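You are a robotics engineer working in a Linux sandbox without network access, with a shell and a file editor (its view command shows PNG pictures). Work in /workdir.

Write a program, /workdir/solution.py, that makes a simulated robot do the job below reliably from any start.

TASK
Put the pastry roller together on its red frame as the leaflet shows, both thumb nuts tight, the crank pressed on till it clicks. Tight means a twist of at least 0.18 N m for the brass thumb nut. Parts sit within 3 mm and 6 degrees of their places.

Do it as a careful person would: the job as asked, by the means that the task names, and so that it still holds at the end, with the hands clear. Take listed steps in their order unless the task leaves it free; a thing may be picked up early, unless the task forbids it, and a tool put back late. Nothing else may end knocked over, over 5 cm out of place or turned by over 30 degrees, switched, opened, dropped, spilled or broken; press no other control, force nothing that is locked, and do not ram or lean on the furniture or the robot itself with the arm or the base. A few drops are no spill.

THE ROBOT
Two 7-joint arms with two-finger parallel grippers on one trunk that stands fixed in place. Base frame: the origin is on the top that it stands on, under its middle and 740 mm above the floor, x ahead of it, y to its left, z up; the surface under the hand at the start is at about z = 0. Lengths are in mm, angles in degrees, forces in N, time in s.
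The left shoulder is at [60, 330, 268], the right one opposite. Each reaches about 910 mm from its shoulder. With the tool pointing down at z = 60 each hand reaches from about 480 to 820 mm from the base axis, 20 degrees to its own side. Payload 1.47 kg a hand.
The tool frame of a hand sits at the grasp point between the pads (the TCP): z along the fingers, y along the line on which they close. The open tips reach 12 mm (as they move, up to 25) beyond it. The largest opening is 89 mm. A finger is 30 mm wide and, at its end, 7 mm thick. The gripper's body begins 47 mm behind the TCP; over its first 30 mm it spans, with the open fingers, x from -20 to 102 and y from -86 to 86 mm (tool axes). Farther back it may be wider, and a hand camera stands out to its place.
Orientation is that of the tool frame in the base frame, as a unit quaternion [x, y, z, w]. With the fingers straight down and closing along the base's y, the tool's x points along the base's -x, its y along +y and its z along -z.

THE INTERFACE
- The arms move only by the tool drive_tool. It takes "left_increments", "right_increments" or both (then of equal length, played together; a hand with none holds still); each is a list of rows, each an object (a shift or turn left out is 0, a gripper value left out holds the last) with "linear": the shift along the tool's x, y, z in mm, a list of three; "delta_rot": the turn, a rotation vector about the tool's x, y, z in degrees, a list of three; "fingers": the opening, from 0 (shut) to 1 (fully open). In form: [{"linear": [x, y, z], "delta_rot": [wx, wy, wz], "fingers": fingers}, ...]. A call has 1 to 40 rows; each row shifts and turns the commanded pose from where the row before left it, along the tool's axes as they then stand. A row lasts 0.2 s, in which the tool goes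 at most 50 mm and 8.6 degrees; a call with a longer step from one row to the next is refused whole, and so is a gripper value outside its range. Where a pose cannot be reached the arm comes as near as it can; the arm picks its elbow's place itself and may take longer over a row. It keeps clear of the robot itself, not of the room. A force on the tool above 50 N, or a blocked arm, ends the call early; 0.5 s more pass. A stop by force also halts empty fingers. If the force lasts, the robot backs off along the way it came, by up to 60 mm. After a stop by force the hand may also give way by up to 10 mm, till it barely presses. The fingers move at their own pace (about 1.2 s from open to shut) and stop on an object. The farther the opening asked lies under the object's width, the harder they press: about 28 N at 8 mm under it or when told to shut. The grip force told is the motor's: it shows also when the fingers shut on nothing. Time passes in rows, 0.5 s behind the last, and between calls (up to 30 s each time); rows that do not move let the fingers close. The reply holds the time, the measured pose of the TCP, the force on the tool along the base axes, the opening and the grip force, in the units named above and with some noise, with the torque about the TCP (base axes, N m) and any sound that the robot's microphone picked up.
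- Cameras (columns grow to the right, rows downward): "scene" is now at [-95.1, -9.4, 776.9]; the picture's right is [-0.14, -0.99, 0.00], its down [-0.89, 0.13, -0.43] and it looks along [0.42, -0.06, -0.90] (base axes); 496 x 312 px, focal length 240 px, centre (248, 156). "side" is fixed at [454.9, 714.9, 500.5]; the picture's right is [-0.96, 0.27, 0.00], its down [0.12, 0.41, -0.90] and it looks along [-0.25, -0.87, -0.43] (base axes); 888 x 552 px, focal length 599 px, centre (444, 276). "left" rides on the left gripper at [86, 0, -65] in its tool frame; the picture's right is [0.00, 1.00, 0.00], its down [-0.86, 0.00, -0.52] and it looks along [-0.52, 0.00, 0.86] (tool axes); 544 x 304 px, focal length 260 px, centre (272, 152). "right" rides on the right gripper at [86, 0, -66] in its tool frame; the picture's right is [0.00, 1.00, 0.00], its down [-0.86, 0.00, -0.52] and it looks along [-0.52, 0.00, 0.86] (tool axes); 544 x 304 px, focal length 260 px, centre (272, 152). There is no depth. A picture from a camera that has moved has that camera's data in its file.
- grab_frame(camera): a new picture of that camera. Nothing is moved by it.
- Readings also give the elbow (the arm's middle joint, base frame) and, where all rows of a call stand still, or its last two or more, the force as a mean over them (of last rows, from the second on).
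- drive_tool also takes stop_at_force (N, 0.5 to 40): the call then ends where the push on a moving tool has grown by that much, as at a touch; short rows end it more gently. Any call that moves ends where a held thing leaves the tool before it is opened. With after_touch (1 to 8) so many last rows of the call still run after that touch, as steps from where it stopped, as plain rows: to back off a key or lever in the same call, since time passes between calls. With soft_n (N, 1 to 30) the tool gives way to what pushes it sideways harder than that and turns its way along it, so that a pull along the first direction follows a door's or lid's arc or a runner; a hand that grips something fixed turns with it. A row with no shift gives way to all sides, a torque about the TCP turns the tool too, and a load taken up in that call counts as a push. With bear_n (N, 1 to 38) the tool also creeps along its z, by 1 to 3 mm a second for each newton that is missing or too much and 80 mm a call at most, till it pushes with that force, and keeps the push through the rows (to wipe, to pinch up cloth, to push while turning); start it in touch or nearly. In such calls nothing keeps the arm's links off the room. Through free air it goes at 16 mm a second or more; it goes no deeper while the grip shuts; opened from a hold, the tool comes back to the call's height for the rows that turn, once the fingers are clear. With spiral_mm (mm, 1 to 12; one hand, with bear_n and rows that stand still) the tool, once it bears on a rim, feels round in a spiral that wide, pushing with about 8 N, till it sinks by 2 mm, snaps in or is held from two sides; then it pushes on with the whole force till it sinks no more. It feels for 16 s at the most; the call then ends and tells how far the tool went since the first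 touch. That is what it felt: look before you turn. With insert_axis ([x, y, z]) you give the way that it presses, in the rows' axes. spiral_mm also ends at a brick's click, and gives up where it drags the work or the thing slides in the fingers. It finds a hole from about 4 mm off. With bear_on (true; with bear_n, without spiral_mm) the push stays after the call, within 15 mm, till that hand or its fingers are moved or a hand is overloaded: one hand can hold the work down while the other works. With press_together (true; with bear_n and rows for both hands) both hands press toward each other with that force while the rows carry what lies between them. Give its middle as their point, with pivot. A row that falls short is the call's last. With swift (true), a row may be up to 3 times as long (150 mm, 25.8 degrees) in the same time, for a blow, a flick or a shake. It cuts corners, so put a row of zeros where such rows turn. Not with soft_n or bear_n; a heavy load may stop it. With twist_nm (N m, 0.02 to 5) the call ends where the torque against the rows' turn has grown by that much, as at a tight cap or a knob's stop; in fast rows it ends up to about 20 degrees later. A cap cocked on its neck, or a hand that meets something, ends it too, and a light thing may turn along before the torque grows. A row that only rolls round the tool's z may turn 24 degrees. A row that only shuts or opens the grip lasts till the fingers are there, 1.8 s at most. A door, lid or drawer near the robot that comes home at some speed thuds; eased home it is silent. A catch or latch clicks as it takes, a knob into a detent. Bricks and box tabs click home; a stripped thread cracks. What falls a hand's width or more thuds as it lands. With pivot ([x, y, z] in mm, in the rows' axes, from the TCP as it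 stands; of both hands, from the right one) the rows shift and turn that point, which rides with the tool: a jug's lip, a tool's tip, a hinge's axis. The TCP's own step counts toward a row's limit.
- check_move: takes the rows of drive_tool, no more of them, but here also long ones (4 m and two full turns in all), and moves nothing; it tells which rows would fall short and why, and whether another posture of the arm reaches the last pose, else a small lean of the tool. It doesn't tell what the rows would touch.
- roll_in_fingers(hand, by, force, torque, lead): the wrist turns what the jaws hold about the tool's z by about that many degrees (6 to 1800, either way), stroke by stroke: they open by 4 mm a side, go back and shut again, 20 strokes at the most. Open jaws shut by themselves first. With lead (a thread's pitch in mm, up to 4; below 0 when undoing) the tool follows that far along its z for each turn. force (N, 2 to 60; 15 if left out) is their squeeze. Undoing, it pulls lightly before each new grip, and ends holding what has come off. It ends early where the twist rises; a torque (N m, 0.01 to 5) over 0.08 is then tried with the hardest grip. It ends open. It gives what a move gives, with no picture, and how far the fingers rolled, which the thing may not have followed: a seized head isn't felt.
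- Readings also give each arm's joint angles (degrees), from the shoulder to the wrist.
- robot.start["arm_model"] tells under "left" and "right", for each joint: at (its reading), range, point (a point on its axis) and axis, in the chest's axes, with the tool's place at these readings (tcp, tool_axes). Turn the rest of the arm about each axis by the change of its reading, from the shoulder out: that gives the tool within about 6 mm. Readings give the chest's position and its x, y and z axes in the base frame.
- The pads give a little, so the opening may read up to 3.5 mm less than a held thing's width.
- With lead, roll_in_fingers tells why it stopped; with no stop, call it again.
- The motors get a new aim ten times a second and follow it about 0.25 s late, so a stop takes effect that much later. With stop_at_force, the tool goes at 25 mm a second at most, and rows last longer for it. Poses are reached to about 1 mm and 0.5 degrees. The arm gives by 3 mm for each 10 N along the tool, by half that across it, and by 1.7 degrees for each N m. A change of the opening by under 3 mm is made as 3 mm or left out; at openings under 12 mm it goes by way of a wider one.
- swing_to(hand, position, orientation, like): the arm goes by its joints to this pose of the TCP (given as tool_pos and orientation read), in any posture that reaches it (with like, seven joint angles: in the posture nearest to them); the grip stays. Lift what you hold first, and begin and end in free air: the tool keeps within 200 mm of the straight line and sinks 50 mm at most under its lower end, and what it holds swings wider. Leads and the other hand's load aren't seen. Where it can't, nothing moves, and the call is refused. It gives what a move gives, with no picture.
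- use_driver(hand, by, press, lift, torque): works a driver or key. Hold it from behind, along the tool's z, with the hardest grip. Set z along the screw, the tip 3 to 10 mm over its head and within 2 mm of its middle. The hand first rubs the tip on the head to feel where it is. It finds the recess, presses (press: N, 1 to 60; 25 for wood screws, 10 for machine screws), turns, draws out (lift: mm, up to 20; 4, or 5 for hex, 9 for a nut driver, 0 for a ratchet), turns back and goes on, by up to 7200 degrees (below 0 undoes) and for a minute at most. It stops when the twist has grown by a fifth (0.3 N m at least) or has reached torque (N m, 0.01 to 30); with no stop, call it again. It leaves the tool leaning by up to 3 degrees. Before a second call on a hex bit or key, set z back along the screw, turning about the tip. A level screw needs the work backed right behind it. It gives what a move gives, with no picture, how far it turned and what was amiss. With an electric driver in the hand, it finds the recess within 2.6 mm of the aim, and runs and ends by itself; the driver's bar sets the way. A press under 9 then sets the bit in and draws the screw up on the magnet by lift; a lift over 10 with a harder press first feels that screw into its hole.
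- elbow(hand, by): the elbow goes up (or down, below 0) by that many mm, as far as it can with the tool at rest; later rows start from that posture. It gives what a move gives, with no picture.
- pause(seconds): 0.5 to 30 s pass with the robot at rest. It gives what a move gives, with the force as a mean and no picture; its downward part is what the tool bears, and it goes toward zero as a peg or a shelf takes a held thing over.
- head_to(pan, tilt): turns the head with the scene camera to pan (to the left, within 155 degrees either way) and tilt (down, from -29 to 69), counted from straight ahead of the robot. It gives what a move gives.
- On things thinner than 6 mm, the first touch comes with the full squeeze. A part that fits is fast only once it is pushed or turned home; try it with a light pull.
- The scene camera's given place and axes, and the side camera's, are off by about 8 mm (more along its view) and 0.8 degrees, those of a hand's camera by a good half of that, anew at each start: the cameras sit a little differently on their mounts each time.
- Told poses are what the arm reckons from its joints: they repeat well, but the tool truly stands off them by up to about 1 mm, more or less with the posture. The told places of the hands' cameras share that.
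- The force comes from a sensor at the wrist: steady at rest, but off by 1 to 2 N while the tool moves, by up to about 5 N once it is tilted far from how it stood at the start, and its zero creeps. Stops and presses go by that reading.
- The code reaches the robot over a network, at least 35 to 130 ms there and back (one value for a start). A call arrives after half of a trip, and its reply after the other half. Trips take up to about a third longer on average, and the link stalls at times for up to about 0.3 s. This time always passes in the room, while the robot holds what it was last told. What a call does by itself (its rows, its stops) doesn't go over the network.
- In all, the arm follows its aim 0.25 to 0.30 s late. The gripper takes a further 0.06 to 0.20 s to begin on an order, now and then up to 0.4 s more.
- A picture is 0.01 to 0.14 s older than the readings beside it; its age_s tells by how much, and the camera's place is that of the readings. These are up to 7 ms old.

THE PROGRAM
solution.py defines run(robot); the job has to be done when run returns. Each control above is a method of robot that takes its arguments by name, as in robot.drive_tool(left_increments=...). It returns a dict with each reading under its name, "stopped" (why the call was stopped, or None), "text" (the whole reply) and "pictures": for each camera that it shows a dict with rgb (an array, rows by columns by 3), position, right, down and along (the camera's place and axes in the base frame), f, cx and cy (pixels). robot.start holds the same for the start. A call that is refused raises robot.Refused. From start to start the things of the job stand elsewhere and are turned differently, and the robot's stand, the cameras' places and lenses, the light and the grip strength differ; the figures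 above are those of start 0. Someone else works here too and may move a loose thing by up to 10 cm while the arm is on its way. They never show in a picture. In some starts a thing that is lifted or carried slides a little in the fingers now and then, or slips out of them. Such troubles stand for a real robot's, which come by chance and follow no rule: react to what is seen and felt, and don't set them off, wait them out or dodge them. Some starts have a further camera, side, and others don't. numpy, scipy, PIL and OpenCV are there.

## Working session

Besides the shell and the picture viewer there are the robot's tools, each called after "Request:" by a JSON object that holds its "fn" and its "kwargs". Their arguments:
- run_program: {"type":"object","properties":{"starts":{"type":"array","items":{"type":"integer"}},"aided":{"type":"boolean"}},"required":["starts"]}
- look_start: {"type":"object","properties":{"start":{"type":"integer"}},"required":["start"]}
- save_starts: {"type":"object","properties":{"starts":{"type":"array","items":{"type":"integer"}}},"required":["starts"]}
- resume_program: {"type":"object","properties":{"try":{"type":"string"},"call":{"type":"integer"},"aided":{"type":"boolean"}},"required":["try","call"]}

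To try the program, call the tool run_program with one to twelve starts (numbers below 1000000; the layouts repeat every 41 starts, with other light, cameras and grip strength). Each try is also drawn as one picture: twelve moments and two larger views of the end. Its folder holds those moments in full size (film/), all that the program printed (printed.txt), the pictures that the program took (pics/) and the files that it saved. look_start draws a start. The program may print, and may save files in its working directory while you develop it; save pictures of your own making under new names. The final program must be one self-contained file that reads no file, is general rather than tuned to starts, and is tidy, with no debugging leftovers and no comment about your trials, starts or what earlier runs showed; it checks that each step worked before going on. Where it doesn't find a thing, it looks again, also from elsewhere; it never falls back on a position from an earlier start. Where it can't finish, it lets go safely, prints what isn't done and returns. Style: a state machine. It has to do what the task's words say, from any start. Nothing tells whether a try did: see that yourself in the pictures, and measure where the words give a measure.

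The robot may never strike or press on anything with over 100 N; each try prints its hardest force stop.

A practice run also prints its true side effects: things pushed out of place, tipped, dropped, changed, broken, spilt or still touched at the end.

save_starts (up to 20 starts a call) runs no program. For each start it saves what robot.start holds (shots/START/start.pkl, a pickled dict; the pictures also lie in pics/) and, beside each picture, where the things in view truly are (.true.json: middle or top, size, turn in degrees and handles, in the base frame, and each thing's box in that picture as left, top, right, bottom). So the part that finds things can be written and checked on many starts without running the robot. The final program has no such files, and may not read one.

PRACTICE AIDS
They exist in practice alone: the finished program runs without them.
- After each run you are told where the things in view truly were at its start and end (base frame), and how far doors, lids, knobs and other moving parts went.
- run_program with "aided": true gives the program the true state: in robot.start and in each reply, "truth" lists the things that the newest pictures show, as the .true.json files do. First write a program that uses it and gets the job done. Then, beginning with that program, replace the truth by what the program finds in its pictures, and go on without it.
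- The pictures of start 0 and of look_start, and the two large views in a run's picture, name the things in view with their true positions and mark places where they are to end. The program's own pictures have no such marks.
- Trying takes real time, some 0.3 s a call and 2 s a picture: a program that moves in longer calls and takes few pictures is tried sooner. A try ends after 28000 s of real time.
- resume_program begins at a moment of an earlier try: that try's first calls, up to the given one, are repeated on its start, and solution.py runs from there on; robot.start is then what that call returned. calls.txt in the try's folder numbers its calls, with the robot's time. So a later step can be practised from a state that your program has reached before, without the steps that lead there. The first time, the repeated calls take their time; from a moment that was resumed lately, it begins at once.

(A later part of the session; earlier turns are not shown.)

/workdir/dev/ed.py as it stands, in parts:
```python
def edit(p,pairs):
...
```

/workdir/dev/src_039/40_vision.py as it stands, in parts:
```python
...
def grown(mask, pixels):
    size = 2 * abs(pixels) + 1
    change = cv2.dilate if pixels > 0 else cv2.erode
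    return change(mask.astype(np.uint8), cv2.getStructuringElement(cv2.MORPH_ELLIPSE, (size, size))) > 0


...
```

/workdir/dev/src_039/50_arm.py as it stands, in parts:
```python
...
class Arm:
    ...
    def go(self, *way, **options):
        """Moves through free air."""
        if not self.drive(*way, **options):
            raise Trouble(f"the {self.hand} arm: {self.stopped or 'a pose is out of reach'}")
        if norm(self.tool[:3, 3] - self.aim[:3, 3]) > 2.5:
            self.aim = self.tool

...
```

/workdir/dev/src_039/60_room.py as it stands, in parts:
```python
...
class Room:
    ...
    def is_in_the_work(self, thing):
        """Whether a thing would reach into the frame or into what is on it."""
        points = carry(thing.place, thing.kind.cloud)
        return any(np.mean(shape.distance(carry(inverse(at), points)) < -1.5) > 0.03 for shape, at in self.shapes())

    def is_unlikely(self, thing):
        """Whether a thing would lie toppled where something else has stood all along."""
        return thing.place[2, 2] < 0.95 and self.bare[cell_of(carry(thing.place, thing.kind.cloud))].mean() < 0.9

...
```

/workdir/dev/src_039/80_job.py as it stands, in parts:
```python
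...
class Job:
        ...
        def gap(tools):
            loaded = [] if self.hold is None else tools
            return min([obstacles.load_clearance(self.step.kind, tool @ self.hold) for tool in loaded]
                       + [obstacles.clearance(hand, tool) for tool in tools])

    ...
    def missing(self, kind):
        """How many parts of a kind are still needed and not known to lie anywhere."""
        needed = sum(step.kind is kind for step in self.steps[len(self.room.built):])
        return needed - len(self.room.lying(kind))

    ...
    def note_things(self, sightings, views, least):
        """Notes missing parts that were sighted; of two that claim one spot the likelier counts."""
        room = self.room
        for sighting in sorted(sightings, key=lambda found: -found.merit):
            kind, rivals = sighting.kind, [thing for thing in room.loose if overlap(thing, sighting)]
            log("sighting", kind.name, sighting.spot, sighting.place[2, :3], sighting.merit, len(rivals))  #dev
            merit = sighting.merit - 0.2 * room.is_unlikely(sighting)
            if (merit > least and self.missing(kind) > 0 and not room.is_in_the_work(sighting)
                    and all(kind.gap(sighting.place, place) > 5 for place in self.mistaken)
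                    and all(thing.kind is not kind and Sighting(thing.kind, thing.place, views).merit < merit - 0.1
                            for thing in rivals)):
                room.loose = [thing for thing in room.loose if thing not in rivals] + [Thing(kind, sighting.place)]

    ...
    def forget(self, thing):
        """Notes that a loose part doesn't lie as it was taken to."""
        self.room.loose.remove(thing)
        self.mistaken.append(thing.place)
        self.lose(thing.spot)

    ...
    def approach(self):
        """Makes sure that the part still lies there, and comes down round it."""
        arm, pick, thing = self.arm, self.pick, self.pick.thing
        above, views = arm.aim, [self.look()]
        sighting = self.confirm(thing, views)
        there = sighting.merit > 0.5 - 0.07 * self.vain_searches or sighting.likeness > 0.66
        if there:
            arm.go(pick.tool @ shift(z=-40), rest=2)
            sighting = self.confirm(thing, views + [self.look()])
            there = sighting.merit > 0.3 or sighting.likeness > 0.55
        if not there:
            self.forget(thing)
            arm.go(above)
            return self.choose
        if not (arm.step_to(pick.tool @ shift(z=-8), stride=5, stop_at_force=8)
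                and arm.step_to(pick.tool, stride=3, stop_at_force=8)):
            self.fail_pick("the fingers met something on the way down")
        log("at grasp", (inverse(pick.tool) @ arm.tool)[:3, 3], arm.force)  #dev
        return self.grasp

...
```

```bash
cd /workdir; sed -n 292,378p src/80_job.py; sed -n 60,125p src/40_vision.py; cat dev/bench.py; cat dev/build.py
```

```text
    def find(self):
        """Takes stock where a part was last seen; while it is missing, looks all round the frame and on it."""
        kind, room, doubt = self.step.kind, self.room, 0.07 * self.vain_searches
        targets = [(x, y, 0) for y in (0, -240, 240, -380, 380) for x in (-170, 90)] + [(0, 0, 0)]
        targets = list(carry(room.frame, targets))
        if self.last_seen is not None:
            targets = [self.last_seen] + sorted(targets, key=lambda target: norm(target - self.last_seen))
        for target in targets:
            over_frame = room.is_over_frame(target, 30)
            self.last_seen = target
            views = self.look_at(target * (1, 1, 0) + over_frame * DECK_Z * Z, 300, 2)
            self.last_seen, known = None, room.lying(kind)
            if not views:
                continue
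            room.review(views, target)
            sightings = [found for lost in self.missing_kinds() for found in room.search_table(lost, views, True)]
            if self.missing(kind) > 0 and over_frame:
                if self.sight_on_frame(views)[0] is not None:
                    return self.inspect
                sightings += [found for found in room.search_frame(kind, views)
                              if found.merit > 0.62 - doubt and len(views) > 1]
            self.note_things(sightings, views, 0.5 - doubt)
            room.note_strays(views, target)
            if self.missing(kind) < 1 or any(thing not in known for thing in room.lying(kind)):
                return self.choose
            strays = [thing for thing in room.loose if isinstance(thing, Stray) and thing.colour == kind.marks[0][0]]
            if self.setbacks < PATIENCE // 2 and self.reach_to_shove(strays):
                return self.shove
        self.mistaken = []
        self.vain_searches += 1
        self.setbacks += PATIENCE // 4
        raise Trouble("it is not to be found")

    # ------------------------------------------------------------ states: fetching a part

    def reach(self, picks):
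        """Brings a hand in front of the first pick that it can get to; False if there is none."""
        ruled_out = list(self.failed_picks)
        for pick in picks:
            if (pick.arm, pick.grip) not in self.failed_grips and not any(pick.is_like(other) for other in ruled_out):
                log("try", self.step.label, pick.direct, pick.arm.hand, pick.cost, pick.thing.spot, pick.tool[:3, 2], pick.opening, getattr(pick, "way", ""))  #dev
                self.work_with(pick.arm)
                if self.travel(pick.tool @ shift(z=-105), pick.tool, opening=pick.opening):
                    self.pick = pick
                    return True
                ruled_out.append(pick)
        return False

    def reach_to_take(self, things, limit=math.inf):
        picks = ranked_picks(self.room, self.both, self.step, things, haste=5 * self.setbacks)
        return self.reach(pick for pick in picks if pick.cost < limit)

    def reach_to_shove(self, things):
        options = [shove for thing in things for shove in shoves(self.room, self.both, thing)]
        return self.reach(sorted(options, key=lambda shove: shove.cost))

    def choose(self):
        """Goes for a part of the next step; one that has fallen on the frame comes first."""
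        things = self.room.lying(self.step.kind)
        if self.setbacks >= PATIENCE:
            raise Trouble("it has been tried too often")
        if not things or self.last_seen is not None:
            return self.find
        on_frame = [thing for thing in things if thing.spot[2] > DECK_Z]
        if self.reach_to_take(on_frame) or self.reach_to_take(things, HOPELESS):
            return self.approach
        self.failed_grips = []
        if self.reach_to_shove(self.room.round_about(things)):
            return self.shove
        if self.reach_to_take(things):
            return self.approach
        self.failed_picks = []
        self.forget(things[0])
        raise Trouble("no hand can get at it")

    def shove(self):
        """Slides a thing that can't be gripped, or that is in the way, to where there is room."""
        arm, shove = self.arm, self.pick
        self.failed_picks.append(shove)
        self.room.loose.remove(shove.thing)
        self.lose(shove.thing.spot + shove.way / 2)
        if arm.drive(shove.tool, stride=5, stop_at_force=6):
            arm.drive(shift(*shove.way) @ shove.tool, stride=5, stop_at_force=10)
            arm.go(shift(*-5 * unit(shove.way)) @ arm.aim)
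        arm.go(arm.aim @ shift(z=-60), stride=12)
        return self.choose
        corners = np.round(np.clip(self.project(carry(place, shape.hull)), -9000, 9000) * 8).astype(np.int32)
        for outline in np.split(corners, shape.splits):
            cv2.fillConvexPoly(mask, cv2.convexHull(outline), 1, shift=3)
        return mask > 0

    def roots(self):
        return np.sqrt(self.rgb.astype(np.float32) + 6)

    def tones(self):
        """Lightness, warmth and greenness of every pixel, counted from those of the wood."""
        red, green, blue = np.log(cv2.GaussianBlur(self.rgb.astype(np.float32), (0, 0), 0.7) + 8).transpose(2, 0, 1)
        tones = np.stack([(red + green) / 2, red - blue, green - (red + blue) / 2], 2)
        some = tones[::4, ::4]
        if self.camera.wood is None:
            ahead = self.ground(np.mgrid[:self.size[0]:4, :self.size[1]:4][::-1].transpose(1, 2, 0), 0)[..., 0]
            self.camera.wood = np.median(some[(ahead > 100) & (ahead < 430) & (some[..., 1] > 0.15)], 0)
        wooden = np.all(np.abs(some - self.camera.wood) < (0.8, 0.17, 0.06), 2)
        return tones - (np.median(some[wooden], 0) if wooden.mean() > 0.04 else self.camera.wood).astype(np.float32)

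    def colours(self):
        """Masks of the pixels of each colour."""
        light, warm, green = self.tones.transpose(2, 0, 1)
        red, blue = (green < -0.22) & (warm > -0.25), warm < -0.92
        dark = ((light < -0.3) & (warm < -0.2) & (light + 2 * warm < -1.05) | (light + warm < -0.95)) & ~blue & ~red
        pale = (warm < -0.27) & (light > -0.75) & ~blue & ~red
        gold = (green > 0.11) & (warm > -0.3) | (light > 0.36) & (green > 0.0) & (warm < -0.12)
        wood = ~(red | blue | dark | pale | gold) & (warm < 0.45)
        glare = (light > 0.36) & grown(gold, 7)
        return {"red": red, "blue": blue, "dark": dark, "pale": pale, "gold": gold | glare, "wood": wood}

    def edge_distances(self):
        """For each heading on the table, how many pixels it is to the nearest edge that runs that way."""
        smooth = cv2.GaussianBlur(self.roots, (0, 0), 0.9)
        vivid = 2 * smooth - smooth.mean(2, keepdims=True)
        slopes = np.stack([cv2.Sobel(vivid, cv2.CV_32F, *order) for order in ((1, 0), (0, 1))], 3)
        slopes = np.take_along_axis(slopes, norm(slopes).argmax(2)[..., None, None], 2)[:, :, 0]
        across, down = (100 * slopes).astype(np.int16).transpose(2, 0, 1).copy()
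        rows, columns = np.nonzero(cv2.Canny(across, down, 130, 230, L2gradient=True))
        pixels, tangents = np.column_stack([columns, rows]), unit(slopes[rows, columns, ::-1] * (-1, 1))
        headings = heading_of(self.ground(pixels + tangents, 0) - self.ground(pixels, 0))
        distances = []
        for heading in range(0, 180, HEADING_STEP):
            elsewhere = np.ones(self.size, np.uint8)
            elsewhere[rows, columns] = np.abs((headings - heading + 90) % 180 - 90) > 20
            distances.append(cv2.distanceTransform(elsewhere, cv2.DIST_L2, 3))
        return np.array(distances)

    def fingers(self, margin):
        """The mask of the hand's own fingers, with a margin in pixels."""
        return grown(self.paint(Shape(finger_solids(self.opening)), self.tool), margin)

    def seek_edges(self, pixels, normals, reach, colour=None):
        """How far along its normal the nearest strong edge lies from each pixel, and its contrast.

        With a colour, only the borders of that colour count as edges.
        """
        image = self.roots if colour is None else np.dstack([self.colours[colour].astype(np.float32) * 2] * 3)
        steps = np.arange(-reach - 1, reach + 1.01, 0.5)
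        line, aside = pixels[:, None] + steps[:, None] * normals[:, None], normals[:, None, ::-1] * (-1, 1)
        profile = sum(sample(image, line + side * aside) for side in (-1, 0, 1)) / 3
        change, steps = profile[:, 2:] - profile[:, :-2], steps[1:-1]
        grey = change.mean(2, keepdims=True)
# per-view detection bench: bench.py KINDS(comma of first letters) [every] [runs glob]
exec(open('/workdir/dev/lab.py').read())
import glob,os,multiprocessing
NAMES={'bearing block':BLOCK,'roller spacer':SPACER,'wooden drive roller':DRIVE_ROLLER,'white top roller':TOP_ROLLER,'roller bridge':BRIDGE,'brass thumb nut':NUT,'feed chute':CHUTE,'roller crank':CRANK}
def cases(run):
    cps=sorted(glob.glob(f'/workdir/runs/{run}/cp/*.pkl')); cps=[c for c in cps if 'survey' not in c and 'calibrate' not in c]
    if not cps: return
    job=restore(cps[-1]); cams={h:a.camera for h,a in job.arms.items()}
    if not all(c.calibrated for c in cams.values()): return
    V,_=views_of(run,cams); P=load(run); seen=set()
    for v,p in zip(V,P):
        T=p[3].get('truth') or []
        n=sum(t['name'] in NAMES and t['centre'][2]>50 and abs(t['centre'][0]-job.room.frame[0,3])<70 and abs(t['centre'][1]-job.room.frame[1,3])<130 for t in T)
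        v.truth=T; v.room=job.room
        v.others=[(FRAME.shape,job.room.frame)]+[(k.shape,pl) for k,pl in job.room.built if any(norm(np.array(t['centre'])-carry(pl,k.shape.middle))<12 for t in T)]
        v.run=run
        if v.tool[2,3]>125 and not (v.opening>2 and p[3][v.hand+'_grip_force']>5): yield v
def one(run):
    out=[]
    for i,v in enumerate(cases(run)):
        if i%EVERY: continue
        for name,k in NAMES.items():
            if name.split()[0][:3] not in KINDS and name.split()[-1][:3] not in KINDS: continue
            tr=[t for t in v.truth if t['name']==name]
            t0=time.time(); S=search(k,[v],ALL,wanted=lambda s:(s[:,0]>-30)&(abs(s[:,1]-v.room.frame[1,3])<520)&(distances_to(v.room.bare)<45)[cell_of(s)],others=v.others); dt=time.time()-t0
            for t in tr:
                c=np.array(t['centre']); 
                if c[2]>30: continue
                r=np.ptp(k.shape.hull,axis=0).max()/2; ring=c+r*np.array([[1,0,0],[-1,0,0],[0,1,0],[0,-1,0],[0,0,0]]); px=v.project(ring)
                if not v.within(px,3).all() or v.fingers(2)[tuple(px.round().astype(int).T[::-1])].any() or norm(c-v.eye[:3,3])>480: continue
                if any(o.hides(carry(inverse(at),ring),carry(inverse(at),v.eye[:3,3])).sum()>1 for o,at in v.others): continue
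                g=min(S,key=lambda x:norm(x.spot-c)) if S else None
                out.append((k.name,run,v.n,'T',g.proof if g and norm(g.spot-c)<7 else 0,c,dt))
            for x in S:
                if all(norm(x.spot-np.array(t['centre']))>=7 for t in tr) and x.proof>0.3: out.append((k.name,run,v.n,"F",x.proof,x.spot,dt))
    return out
if __name__=='__main__':
    KINDS=sys.argv[1].split(','); EVERY=int(sys.argv[2]); ALL=len(sys.argv)>4
    runs=[d.split('/')[-1] for g in sys.argv[3].split(',') for d in sorted(glob.glob(f'/workdir/runs/{g}*'))]
    with multiprocessing.Pool(2) as pool: R=sum(pool.map(one,runs,1),[])
    pickle.dump(R,open('/workdir/pics/bench.pkl','wb'))
    for k in dict.fromkeys(r[0] for r in R):
        m=np.array([r[4] for r in R if r[0]==k and r[3]=='T']); f=sorted([r for r in R if r[0]==k and r[3]=='F'],key=lambda r:-r[4])
        print(k,len(m),'hit %.2f'%(m>0.33).mean(),'pct',np.percentile(m,[5,15,30,50,80]),'false',len(f),' '.join(f'{r[1][1:3]}s{r[1].split("start")[1]}:{r[2]}={r[4]:.2f}' for r in f[:7]),'t %.2f'%np.mean([r[6] for r in R if r[0]==k]))
import glob,sys,re
def source(upto='99',dev=True):
    s=''.join(open(f).read() for f in sorted(glob.glob('/workdir/src/*.py')) if f.split('/')[-1][:2]<=upto)
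    return s if dev else ''.join(l for l in s.splitlines(True) if not l.rstrip().endswith('#dev'))
if __name__=='__main__':
    # build.py final | dev [resume-checkpoint] [extra files]
    if sys.argv[1]=='final': s=source(dev=False)
    else:
        s=source()+'\n'+open('/workdir/dev/logwrap.py').read()
        for f in sys.argv[2:]: s+='\n'+(f'RESUME={f!r}\n' if f.endswith('.pkl') else open(f).read())
    open('/workdir/solution.py','w').write(s.rstrip()+'\n')
    compile(s,'solution.py','exec')
```

```bash
cd /workdir; cat src/45_find.py; cat src/60_room.py
```

```text
# ---------------------------------------------------------------- finding things

ON_TOP = np.array([8.0, 8.0, 0.3, 0.0, 0.0, 12.0])
ASKEW = np.array([8.0, 8.0, 8.0, 8.0, 8.0, 12.0])


class Stencil:
    """A thing in one of its stances as seen from above, for a quick search through a picture.

    It has points on the level edges, with their headings, and points of each colour.  They are
    counted from an anchor, which has the first colour.
    """

    def __init__(self, kind, stance):
        self.colour, mark = kind.marks[0]
        anchor = carry(stance, mark.solids[0].hull().mean(0))
        self.height, self.place, self.pitch = anchor[2], shift(*-anchor) @ stance, kind.size ** 0.75 / 8
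        points, tangents, _, shows = kind.shape.edges(carry(inverse(self.place), 2000 * Z), 2.0)
        points, tangents = carry(self.place, points), tangents @ stance[:3, :3].T
        level = shows & (np.abs(tangents[:, 2]) < 0.6)
        points, tangents = points[level], tangents[level]
        rarity = np.cumsum(np.sum(np.abs(tangents @ tangents.T) > 0.7, 1) ** -0.6)
        chosen = np.searchsorted(rarity, along(72, 1) * rarity[-1])
        self.points, self.headings = points[chosen], heading_of(tangents[chosen])
        self.marks = [(colour, carry(self.place, np.random.default_rng(0).choice(mark.cloud(4.0), 24)))
                      for colour, mark in kind.marks]

    def spots(self, view, coloured, level, wanted):
        """Where the anchor may be, judging by the colour."""
        points = view.ground(np.argwhere(coloured)[:, ::-1], level + self.height)
        cells = np.round(points[norm(points - view.eye[:3, 3]) < 600] / self.pitch) @ (1, 1j, 0)
        spots = np.outer(np.unique(cells), (1, -1j, 0)).real * self.pitch + (level + self.height) * Z
        return spots[wanted(spots)]

    def guesses(self, view, level, wanted):
        """Places at which the stencil suits the picture, each with a score."""
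        clear = ~view.fingers(3 if view.camera.calibrated else 14)
        distances = np.pad(np.where(clear, view.edge_distances, 99), ((0, 0), (1, 1), (1, 1)), constant_values=99)
        coloured = {colour: np.pad(grown(view.colours[colour], round(self.pitch / 2)) & clear, 1)
                    for colour, _ in self.marks}
        spots, found = self.spots(view, grown(view.colours[self.colour], 1) & clear, level, wanted), []
        to_eye = inverse(view.eye)
        local = carry(to_eye, spots).astype(np.float32)

        def pixels(origins, offsets):
            x, y, depth = origins.T[..., None] + (to_eye[:3, :3] @ offsets.T).astype(np.float32)[:, None]
            scale = view.focal / np.maximum(depth, 12)
            return tuple(np.clip(side * scale + centre + 1.5, 0, size + 1).astype(np.int32)
                         for side, centre, size in zip((y, x), view.centre[::-1].tolist(), view.size))

        for yaw in 360 * along(2 * np.pi * norm(self.points).max(), 1.7 * self.pitch):
            filled = np.min([coloured[colour][pixels(local, carry(spin(Z * yaw), points))].mean(1)
                             for colour, points in self.marks], 0)
            some = np.flatnonzero(filled > 0.4)
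            ways = np.round((self.headings + yaw) / HEADING_STEP).astype(int) % len(distances)
            misses = distances[(ways, *pixels(local[some], carry(spin(Z * yaw), self.points)))]
            leeway = 1 + 0.8 * self.pitch * view.focal / local[some, 2:]
            scores = np.maximum(1 - (misses / leeway) ** 2, 0).mean(1) * np.minimum(filled[some] + 0.3, 1)
            found += [(scores[k], flat(*spots[some[k]], yaw) @ self.place)
                      for k in np.argsort(-scores)[:12] if scores[k] > 0.3]
        return found


@functools.cache
def stencils(kind):
    return [Stencil(kind, stance) for stance in kind.stances]


def guesses(view, kind, fallen, level, wanted):
    """The most likely places of a kind of thing in one view."""
    kept = []
    for stencil in stencils(kind) if fallen else stencils(kind)[:1]:
        spots = []
        for _, place in sorted(stencil.guesses(view, level, wanted), key=lambda guess: -guess[0]):
            spot = carry(place, kind.shape.middle)
            close = [other for at, other in spots if norm(spot - at) < 0.4 * kind.size]
            if len(close) < 3 and len(spots) < 12 and all(kind.gap(place, other) > kind.size / 8 for other in close):
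                spots.append((spot, place))
        kept += [place for _, place in spots]
    return kept


class Sighting:
    """A thing fitted to views from a guess, and how well they bear it out.

    The likeness goes by the edges.  The merit also asks that it has its colour and stands apart
    from its ground, and the proof that most of it shows.
    """

    def __init__(self, kind, guess, views, slack=ON_TOP, others=(), **options):
        self.kind = kind
        self.fit = Fit(kind.shape, guess, views, slack, others=others, **options)
        self.place = self.fit.place
        self.spot = carry(self.place, kind.shape.middle)
        inside, beside = np.zeros((len(kind.marks), 2)), np.zeros(2)
        for view in views:
            clear, whole = ~view.fingers(3), view.paint(kind.shape, self.place)
            for other, at in others:
                if norm(carry(at, other.middle) - view.eye[:3, 3]) < norm(self.spot - view.eye[:3, 3]):
                    clear &= ~view.paint(other, at)
            cores = [grown(view.paint(mark, self.place), -1) & clear for _, mark in kind.marks]
            inside += [(view.colours[colour][core].sum(), core.sum()) for (colour, _), core in zip(kind.marks, cores)]
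            if cores[0].any():
                rim = grown(whole, 5) & ~grown(whole, 2) & clear
                unlike = norm((view.tones[rim] - np.median(view.tones[cores[0]], 0)) / (0.3, 0.2, 0.1)) > 1
                beside += np.maximum(view.colours["wood"][rim], 0.65 * unlike).sum(), rim.sum()
        self.filled, self.apart = np.min((inside[:, 0] + 1) / (inside[:, 1] + 2)), (beside[0] + 3) / (beside[1] + 3)
        edges = (1 - kind.inner) * self.fit.support + kind.inner * self.fit.detail
        coloured = min(1.0, self.filled / (0.7 if kind.marks[0][0] in ("dark", "blue") else 0.45))
        self.likeness = edges * (0.7 + 0.3 * min(1.0, self.filled / 0.45))
        self.merit = edges * coloured * min(1.0, self.apart / 0.75)
        self.proof = self.merit * min(1.0, self.fit.seen / 0.85)


def showing(views, shape, place):
    """The views that hold most of a shape."""
    return [view for view in views if view.within(view.project(carry(place, shape.corners))).mean() > 0.5]


def overlap(one, two):
    """Whether two things, each with a kind and a place, claim the same piece of the top."""
    first, second = ({*map(tuple, carry(thing.place, thing.kind.cloud)[:, :2] // 5)} for thing in (one, two))
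    return len(first & second) > 0.2 * min(len(first), len(second))


def search(kind, views, fallen=False, level=0.0, wanted=lambda spots: spots[:, 0] > -100, others=(), slack=ON_TOP):
    """Sightings of a kind of thing at different spots, the best first; a fallen one may lie any way."""
    first = [Sighting(kind, guess, [view], others=others, reaches=(6, 4, 2.5, 1.5))
             for view in views for guess in guesses(view, kind, fallen, level, wanted)]
    kept = []
    for sighting in sorted(first, key=lambda found: -found.proof):
        if sighting.proof > 0.3 and sum(norm(sighting.spot - other.spot) < 30 for other in kept) < 3:
            kept.append(sighting)
    found = []
    for sighting in kept:
        fitting = [view for view in showing(views, kind.shape, sighting.place) if view.camera.calibrated]
        if fitting:
            reaches = (8, 6, 4, 2.5, 1.5, 1.5)[0 if slack is ASKEW else 2:]
            sighting = Sighting(kind, sighting.place, fitting, slack, others, reaches=reaches)
        if fallen and len(fitting) > 1 and sighting.merit < 0.6:
            leaning = Sighting(kind, sighting.place, fitting, ASKEW / 2, others)
            sighting = leaning if leaning.merit > sighting.merit + 0.15 else sighting
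        found.append(sighting)
    found.sort(key=lambda sighting: -sighting.merit)
    return [one for k, one in enumerate(found) if not any(overlap(one, two) for two in found[:k])]


def calibrate(rough, views):
    """Fits the frame and the cameras' mounts together; gives the frame's sighting."""
    cameras = [camera for camera in {view.camera for view in views} if sum(view.camera is camera for view in views) > 1]
    slack, rough = (30, 30, 0, 0, 0, 8), shift(z=-rough[2, 3]) @ rough
    body = Fit(FRAME_BODY, rough, views, slack, reaches=(24, 16, 10, 6, 4, 3), cameras=cameras, colour="red").place
    both_ways = [body @ shift(*FRAME_BODY.middle) @ spin(Z * yaw) @ shift(*-FRAME_BODY.middle) for yaw in (0, 180)]
    pins = [Fit(FRAME_PINS, place, views, (1, 1, 1, 0, 0, 0.3), reaches=(3, 2, 1.5)) for place in both_ways]
    place = both_ways[np.argmax([fit.support for fit in pins])]
    for camera in cameras:
        camera.calibrated = True
    return Sighting(FRAME, place, views, slack, reaches=(4, 2.5, 1.5, 1.5, 1.5), cameras=cameras, margin=4)


# ---------------------------------------------------------------- the room

CELL, REVIEWED = 5.0, 190.0
CELLS = np.stack(np.meshgrid(np.arange(-100, 860, CELL), np.arange(-950, 600, CELL), 0.0, indexing="ij"), -1)[:, :, 0]
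STANDS = Shape([upright(60, y, zs, radius) for y in (-330, 330) for zs, radius in (((0, 12), 64), ((0, 330), 50))]
               + [upright(0, 0, (0, 110), 50), Rod((0, 0, 100), (-50, 0, 450), 30)])
STANDS_CLOUD = STANDS.cloud(10.0)
OVERHANGS = Shape([Box((-40, 160), (y - 100, y + 100), (30, 400)) for y in (-330, 330)])


def distances_to(mask):
    return CELL * cv2.distanceTransform((~mask).view(np.uint8), cv2.DIST_L2, 5)


def cell_of(points):
    indices = np.round((np.asarray(points)[..., :2] - CELLS[0, 0, :2]) / CELL).astype(int)
    return tuple(np.clip(indices, 0, np.array(CELLS.shape[:2]) - 1).T)


def footprint(points):
    mask = np.zeros(CELLS.shape[:2], bool)
    mask[cell_of(points)] = True
    return mask


class Thing:
    """A loose part and where it lies."""

    def __init__(self, kind, place):
        self.kind = kind
        self.lies_at(place)

    @property
    def spot(self):
        return carry(self.place, self.kind.shape.middle)

    @property
    def slack(self):
        return ON_TOP if self.kind.lowest(self.place) < 1 else ASKEW / 4

    def lies_at(self, place):
        self.place = self.kind.grounded(place) if self.kind.lowest(place) < 2.5 else place


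class Stray(Thing):
    """Something of a colour that covers some cells of the top and isn't recognised."""

    def __init__(self, cells, colour):
        (x, y), (length, width), yaw = cv2.minAreaRect(cells[:, :2].astype(np.float32))
        shape = Shape([Box((-length / 2, length / 2), (-width / 2, width / 2), (0, 20))])
        super().__init__(Kind("stray", shape, colour), flat(x, y, 0, yaw))
        self.colour = colour


class Room:
    """What is known of the place: the bare wood, the leaflets behind it, the frame and the parts."""

    def __init__(self):
        self.bare = np.zeros(CELLS.shape[:2], bool)
        self.frame, self.measured, self.built, self.loose = None, False, [], []
        self.backdrop = self.strange = np.zeros((0, 3))

    def note_wood(self, view):
        """Marks the wood that a view shows; brown drawings on a leaflet don't join the top's front."""
        _, labels = cv2.connectedComponents(grown(view.colours["wood"] & ~view.fingers(4), -1).view(np.uint8))
        pixels = view.project(CELLS)
        inside = view.within(pixels) & (carry(inverse(view.eye), CELLS)[..., 2] > 30)
        pieces = np.zeros(self.bare.shape, int)
        pieces[inside] = labels[tuple(np.round(pixels[inside]).astype(int).T[::-1])]
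        self.bare |= np.isin(pieces, pieces[CELLS[..., 0] < 400]) & (pieces > 0)

    def search_table(self, kind, views, fallen):
        """Sightings of a kind of part on or at the wood round the frame."""
        near = distances_to(self.bare) < 45

        def on_wood(spots):
            return ((spots[:, 0] > -30) & (np.abs(spots[:, 1] - self.frame[1, 3]) < 520) & near[cell_of(spots)]
                    & (norm(spots - (-30, 0, 0)) > 90))

        return search(kind, views, fallen, 0.0, on_wood, self.shapes())

    def search_frame(self, kind, views):
        """Sightings of a kind of part that has fallen on the frame's deck or on the work."""
        top = max([DECK_Z + 20] + [carry(place, built.shape.hull)[:, 2].max() for built, place in self.built])
        levels = [(DECK_Z, ON_TOP)] + [(level, ASKEW) for level in np.arange(DECK_Z + 5, top + 10, 13)]
        return [found for level, slack in levels
                for found in search(kind, views, True, level, self.is_over_frame, self.shapes(), slack)]

    def review(self, views, centre):
        """Fits the loose parts round a spot anew; forgets the strays and what isn't there any more."""
        for thing in [thing for thing in self.loose if norm(thing.spot - centre) < REVIEWED]:
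            sighting = Sighting(thing.kind, thing.place, views, thing.slack, self.shapes(), reaches=(6, 4, 2.5, 1.5))
            log("review", thing.kind.name, thing.spot, sighting.fit.moved, np.array([sighting.merit, sighting.fit.seen]))  #dev
            if isinstance(thing, Stray) or sighting.merit < 0.3 and sighting.fit.seen > 0.5:
                self.loose.remove(thing)
            elif sighting.merit > 0.5:
                thing.lies_at(sighting.place)

    def note_strays(self, views, centre):
        """Notes what else stands round a spot where there was bare wood."""
        covered = grown(self.bare, -1) & (norm(CELLS - centre * (1, 1, 0)) < REVIEWED - 20)
        votes = {colour: np.zeros(covered.shape) for colour in ("red", "blue", "dark", "pale", "gold")}
        known = [(STANDS, np.eye(4)), *self.shapes(), *((thing.kind.shape, thing.place) for thing in self.loose)]
        for view in views:
            pixels = view.project(CELLS + 4 * Z)
            covered &= view.within(pixels)
            at = tuple(np.round(pixels * covered[..., None]).astype(int).T[::-1].transpose(0, 2, 1))
            open_to_view = ~grown(np.any([view.paint(*shape) for shape in known], 0) | view.fingers(1), 4)[at]
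            covered &= ~view.colours["wood"][at]
            votes = {colour: count + (view.colours[colour][at] & open_to_view) for colour, count in votes.items()}
        covered &= sum(votes.values()) > 0
        solid = cv2.morphologyEx(covered.view(np.uint8), cv2.MORPH_OPEN, np.ones((3, 3), np.uint8))
        count, labels = cv2.connectedComponents(solid)
        for blob in (labels == label for label in range(1, count)):
            if np.mean(sum(votes.values())[blob] > 1) > 0.2:
                self.loose.append(Stray(CELLS[blob], max(votes, key=lambda colour: votes[colour][blob].sum())))
                log("stray", self.loose[-1].colour, self.loose[-1].spot, blob.sum())  #dev

    def is_over_frame(self, spots, margin=15):
        return FRAME_BODY.distance(carry(inverse(self.frame), spots * (1, 1, 0) + 40 * Z)) < margin

    def is_in_the_work(self, thing):
        """Whether a thing would reach into the frame or into what is on it."""
        points = carry(thing.place, thing.kind.cloud)
        return any(np.mean(shape.distance(carry(inverse(at), points)) < -1.5) > 0.03 for shape, at in self.shapes())

    def is_unlikely(self, thing):
        """Whether a thing would lie toppled where something else has stood all along."""
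        return thing.place[2, 2] < 0.95 and self.bare[cell_of(carry(thing.place, thing.kind.cloud))].mean() < 0.9

    def lying(self, kind):
        return [thing for thing in self.loose if thing.kind is kind]

    def round_about(self, things):
        """Some loose things and those that lie close to them."""
        points = np.vstack([carry(thing.place, thing.kind.cloud) for thing in things])
        return [other for other in self.loose if Obstacles.gap(other.kind.shape, other.place, points) < 25]

    def outline(self):
        """Takes all that rises behind the wood for leaflets, and all else that is unknown for low things."""
        self.bare |= grown(footprint(self.cloud()), 2)
        xs, ys, (frame_x, frame_y) = CELLS[:, 0, 0], CELLS[0, :, 1], self.frame[:2, 3]
        hidden = ~grown(grown(self.bare, -1), 1) | (CELLS[..., 0] > xs[-24])
        deep = cv2.morphologyEx(hidden.view(np.uint8), cv2.MORPH_OPEN, np.ones((21, 1), np.uint8)) > 0
        fronts = xs[np.argmax(deep & (CELLS[..., 0] > frame_x + 125), 0)] - CELL
        wall = np.median(fronts[np.abs(ys - frame_y) < 150]) + 210
        self.backdrop = np.array([(min(front + 0.72 * z, wall), y, z)
                                  for front, y in zip(fronts[::2], ys[::2]) for z in range(0, 480, 12)])
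        edges = CELLS[~grown(self.bare, 1) & grown(self.bare, 5) & (CELLS[..., 0] < fronts)]
        self.strange = np.vstack([edges + 15 * Z, edges + 35 * Z])

    def standing(self):
        """The frame and what is on it, as kinds and places."""
        return [(FRAME, self.frame)] + self.built

    def shapes(self):
        return [(kind.shape, place) for kind, place in self.standing()]

    def cloud(self, without=None):
        things = self.standing() + [(thing.kind, thing.place) for thing in self.loose if thing is not without]
        return np.vstack([carry(place, kind.cloud) for kind, place in things])

    def obstacles(self, without=None):
        return Obstacles(self.cloud(without), self.backdrop, self.strange)

    def free_spots(self, radius):
        """Spots on the wood that have so much room round them, with the room that each has."""
        room = distances_to(~self.bare | footprint(self.cloud()))[::4, ::4]
        spots = CELLS[::4, ::4]
        offset = spots - self.frame[:3, 3]
        good = (room > radius) & (spots[..., 0] > 130) & (offset[..., 0] < 130) & (np.abs(offset[..., 1]) < 360)
        return spots[good], room[good]


class Obstacles:
    """Points on all that a hand must keep clear of."""

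    def __init__(self, things, backdrop, strange):
        self.points = np.vstack([things, backdrop, STANDS_CLOUD])
        self.margins = np.repeat([0.0, 7.0, 7.0], [len(things), len(backdrop), len(STANDS_CLOUD)])
        self.tall, self.strange = np.vstack([things[things[:, 2] > 90], backdrop[::3]]), strange

    @staticmethod
    def gap(shape, place, points, margins=0.0):
        """The least distance from a shape to points, as far as 30 mm."""
        local = carry(inverse(place), points)
        near = largest(np.maximum(shape.corners[0] - local, local - shape.corners[-1])) < 37
        return np.min(shape.distance(local[near]) - np.broadcast_to(margins, len(points))[near], initial=30.0)

    def clearance(self, shape, place):
        return self.gap(shape, place, self.points, self.margins)

    def lets_rise(self, points):
        """Whether points are out of the room round the arms' stands, and off the wall."""
        return OVERHANGS.distance(points).min() > 0 and points[:, 0].max() < self.points[:, 0].max() - 25

    def load_clearance(self, kind, place):
        """A carried part also has to stay out of the room round the arms' stands."""
        return min(self.clearance(kind.shape, place), OVERHANGS.distance(carry(place, kind.shape.hull)).min() + 10)

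    def cost(self, arm, tool, opening):
        """How awkward it is for an arm to be at a pose; infinite where it can't be."""
        joints, strain = arm.kinematics.best(tool)
        if joints is None:
            return math.inf
        hand = hand_shape(round(opening))
        elbow, wrist, _ = arm.kinematics.links(joints)
        gap = min(self.clearance(hand, tool), Rod(wrist, elbow, 70).distance(self.tall).min())
        if gap < 1.5 or carry(tool, hand.hull)[:, 2].min() < 0.5:
            return math.inf
        spots = np.array([tool[:2, 3], wrist[:2]])
        crowding = max(230 - norm(spots - arm.kinematics.shoulder[:2] * (1, -1)).min(), 0) / 6
        crowding += max(crowding - 4, 0) ** 2 + max(140 - norm(spots).min(), 0) / 12
        return (strain + crowding + 6 * max(1 - gap / 12, 0) ** 2
                + 3 * np.clip(1 - self.gap(hand, tool, self.strange) / 8, 0, 2))
```

```bash
cd /workdir; (time timeout 280 python3 dev/bench.py bra 3 039) 2>&1 | tail -6
python3 - <<'E'
exec(open('/workdir/dev/ed.py').read())
edit('40_vision.py',[("glare = (light > 0.36) & grown(gold, 7)","glare = ((light > 0.36) | (self.rgb[..., :2].min(2) > 240)) & grown(gold, 10)")])
edit('80_job.py',[("or sighting.likeness > 0.66","or sighting.likeness > 0.55"),
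("""            self.forget(thing)
            arm.go(above)""","""            self.forget(thing)
            self.failed_picks.append(pick)
            arm.go(above)"""),
("""            merit = sighting.merit - 0.2 * room.is_unlikely(sighting)
            if (merit > least and self.missing(kind) > 0 and not room.is_in_the_work(sighting)
                    and all(kind.gap(sighting.place, place) > 5 for place in self.mistaken)
""","""            merit = sighting.merit - 0.2 * room.is_unlikely(sighting)
            doubts = sum(kind.gap(sighting.place, place) < 5 for place in self.mistaken)
            if (merit > least + 0.17 * doubts and self.missing(kind) > 0 and not room.is_in_the_work(sighting)
""")])
E
(time timeout 280 python3 dev/bench.py bra 3 039) 2>&1 | tail -6
```

```text
thumb nut 110 hit 0.97 pct [0.53 0.62 0.72 0.81 0.85] false 10 39s46:545=0.57 39s44:367=0.55 39s46:545=0.53 39s55:317=0.51 39s43:346=0.50 39s50:48=0.38 39s55:317=0.37 t 0.38

real	0m26.757s
user	0m49.362s
sys	0m1.571s
thumb nut 110 hit 0.99 pct [0.55 0.63 0.72 0.81 0.85] false 10 39s46:545=0.57 39s44:367=0.55 39s46:545=0.53 39s55:317=0.51 39s43:346=0.50 39s50:48=0.38 39s55:317=0.37 t 0.41

real	0m29.009s
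user	0m53.447s
sys	0m1.496s
```

```bash
cd /workdir; python3 dev/build.py dev; cp -r src dev/src_040; grep -n "def is_like" -A8 src/70_plan.py; cat dev/tr.py; cat dev/logwrap.py
```

```text
138:    def is_like(self, other):
139-        apart = self.tool - other.tool
140-        return self.arm is other.arm and norm(apart[:3, 3]) < 30 and np.abs(apart[:3, :3]).max() < 0.2
141-
142-
143-def cheapest_opening(obstacles, arm, tool, width):
144-    wide = obstacles.cost(arm, tool, width + 18), width + 18
145-    return wide if wide[0] < 1.5 else min(wide, (obstacles.cost(arm, tool, width + 9) + 1.5, width + 9))
146-
import sys,glob,re
# troubles and slides of a batch
for d in sorted(glob.glob(f'/workdir/runs/{sys.argv[1]}*'),key=lambda s:int(s.split('start')[1])):
    L=open(d+'/out.txt').read().splitlines(); last=0; out=[]; nd=[l for l in L if l.startswith('Not done')]
    for l in L:
        m=re.match(r'\s*\[(\d+)\]',l)
        if m: last=m.group(1)
        if l.startswith('Not done') or 'left the tool' in l and 'TEXT' not in l: continue
        t=None
        if not m and not l.startswith('clock'): t=l[:110]
        elif 'TEXT' in l and re.search('leant|heard|limit|blocked|touch(ed|es)',l) and not re.search('heard: (snap|thud)',l): t=l.split('TEXT')[1][:110]
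        if t:
            t=t.replace('it slipped out of the fingers','SLIP').replace('the fingers ','')
            if out and out[-1][0]==t: out[-1][1].append(last)
            else: out.append((t,[last]))
    print(d.split('/')[-1],L[-1][:30],'NOT DONE from '+nd[0][10:] if nd else 'done','relays',sum('== set_down' in l for l in L),'feels',sum(' feel ' in l for l in L),'finds',sum('== find' in l for l in L))
    for t,n in out[:int(sys.argv[2]) if len(sys.argv)>2 else 14]: print('    ',','.join(map(str,n)),t)
import sys as _sys, pickle as _pickle, time as _time, traceback as _tb, os as _os
_shots=[]; _calls=[]; _t0=_time.time(); RESUME=None; SPY=None; _base=0
class _Spy:
    def __init__(s,robot): s._r=robot; s.start=robot.start; s.Refused=robot.Refused; s.n=0; s.last=dict(robot.start)
    def __getattr__(s,name):
        f=getattr(s._r,name)
        def g(**kw):
            t=_time.time(); rep=f(**kw); s.n+=1
            rd={k:v for k,v in rep.items() if k!='pictures'}
            if 'left_tool_pos' in rep: s.last=rd
            _calls.append((s.n,name,kw,rd,_time.time()-t))
            if name=='grab_frame': _shots.append((s.n,kw['camera'],rep['pictures'][kw['camera']],{**{k:v for k,v in s.last.items() if k!='pictures'},'truth':rep.get('truth')}))
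            if name=='check_move':
                if 'every row' not in rep['text']: print(f'  [{s.n}] check:',rep['text'][:200].replace('\n',' '))
            elif name!='grab_frame':
                for l in rep['text'].split('\n'):
                    if not l.startswith(('clock','left_','right_','chest','head','left joints allow','right joints allow','stops so far','truth','hardest press')): print(f'  [{s.n}] TEXT',l[:260])
            return rep
        return g
def log(*a):
    print(f'  [{SPY.n}]',*[round(float(x),2) if isinstance(x,(float,np.floating)) else x for x in a])
def _fixed():
    g=globals(); return {k:v for k,v in g.items() if isinstance(v,(Kind,Shape)) or (isinstance(v,type) and v.__module__==Job.__module__)}
def checkpoint(job,state):
    print(f'[{SPY.n}] t={SPY.last["clock"]:.0f} == {state.__name__} ({job.step.label})')
    ids={id(v):k for k,v in _fixed().items()}; ids[id(SPY)]='SPY'; ids[id(SPY.Refused)]='REFUSED'; ids[id(job.steps)]='STEPS'
    for k in _fixed().values():
        if isinstance(k,Kind): ids.setdefault(id(k.shape),('shape',[n for n,v in _fixed().items() if v is k][0]))
    class P(_pickle.Pickler):
        def persistent_id(s,o): return ids.get(id(o))
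    _os.makedirs('cp',exist_ok=True)
    if not job.views or state.__name__!='calibrate': P(open(f'cp/{SPY.n:04d}_{state.__name__}.pkl','wb')).dump(job)
def restore(path,spy=None):
    class U(_pickle.Unpickler):
        def find_class(s,m,n): return Exception if n=='Refused' else super().find_class(m,n)
        def persistent_load(s,k): return (spy.Refused if spy else Exception) if k=='REFUSED' else spy if k=='SPY' else leaflet_steps() if k=='STEPS' else globals()[k[1]].shape if isinstance(k,tuple) else globals()[k]
    return U(open(path,'rb')).load()
def main(robot):
    if RESUME:
        old=restore(RESUME,robot); n,name=_os.path.basename(RESUME)[:-4].split('_',1); robot.n=int(n)
        job=old
        for k,v in FRESH().items(): job.__dict__.setdefault(k,v)
        EXPERIMENT(job,name)
    else:
        job=Job(robot); job.run(job.survey)
def FRESH(): return {}
def EXPERIMENT(job,name): job.run(getattr(job,name))
def run(robot):
    global SPY
    out=_sys.stdout; _sys.stdout=open('out.txt','w',buffering=1); SPY=_Spy(robot)
    np.set_printoptions(precision=2,suppress=True,linewidth=200)
    try: main(SPY)
    except Exception: _tb.print_exc(file=_sys.stdout)
    finally:
        print('clock',SPY.last['clock'],'real',round(_time.time()-_t0),'cpu',round(_time.process_time()))
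        _sys.stdout.close(); _sys.stdout=out
        _pickle.dump(_shots,open('pics.pkl','wb')); _pickle.dump(_calls,open('log.pkl','wb'))
        print(''.join(open('out.txt').readlines()[-3:])[-300:])
def yaw_of(matrix): return heading_of(matrix[:3,0])
```

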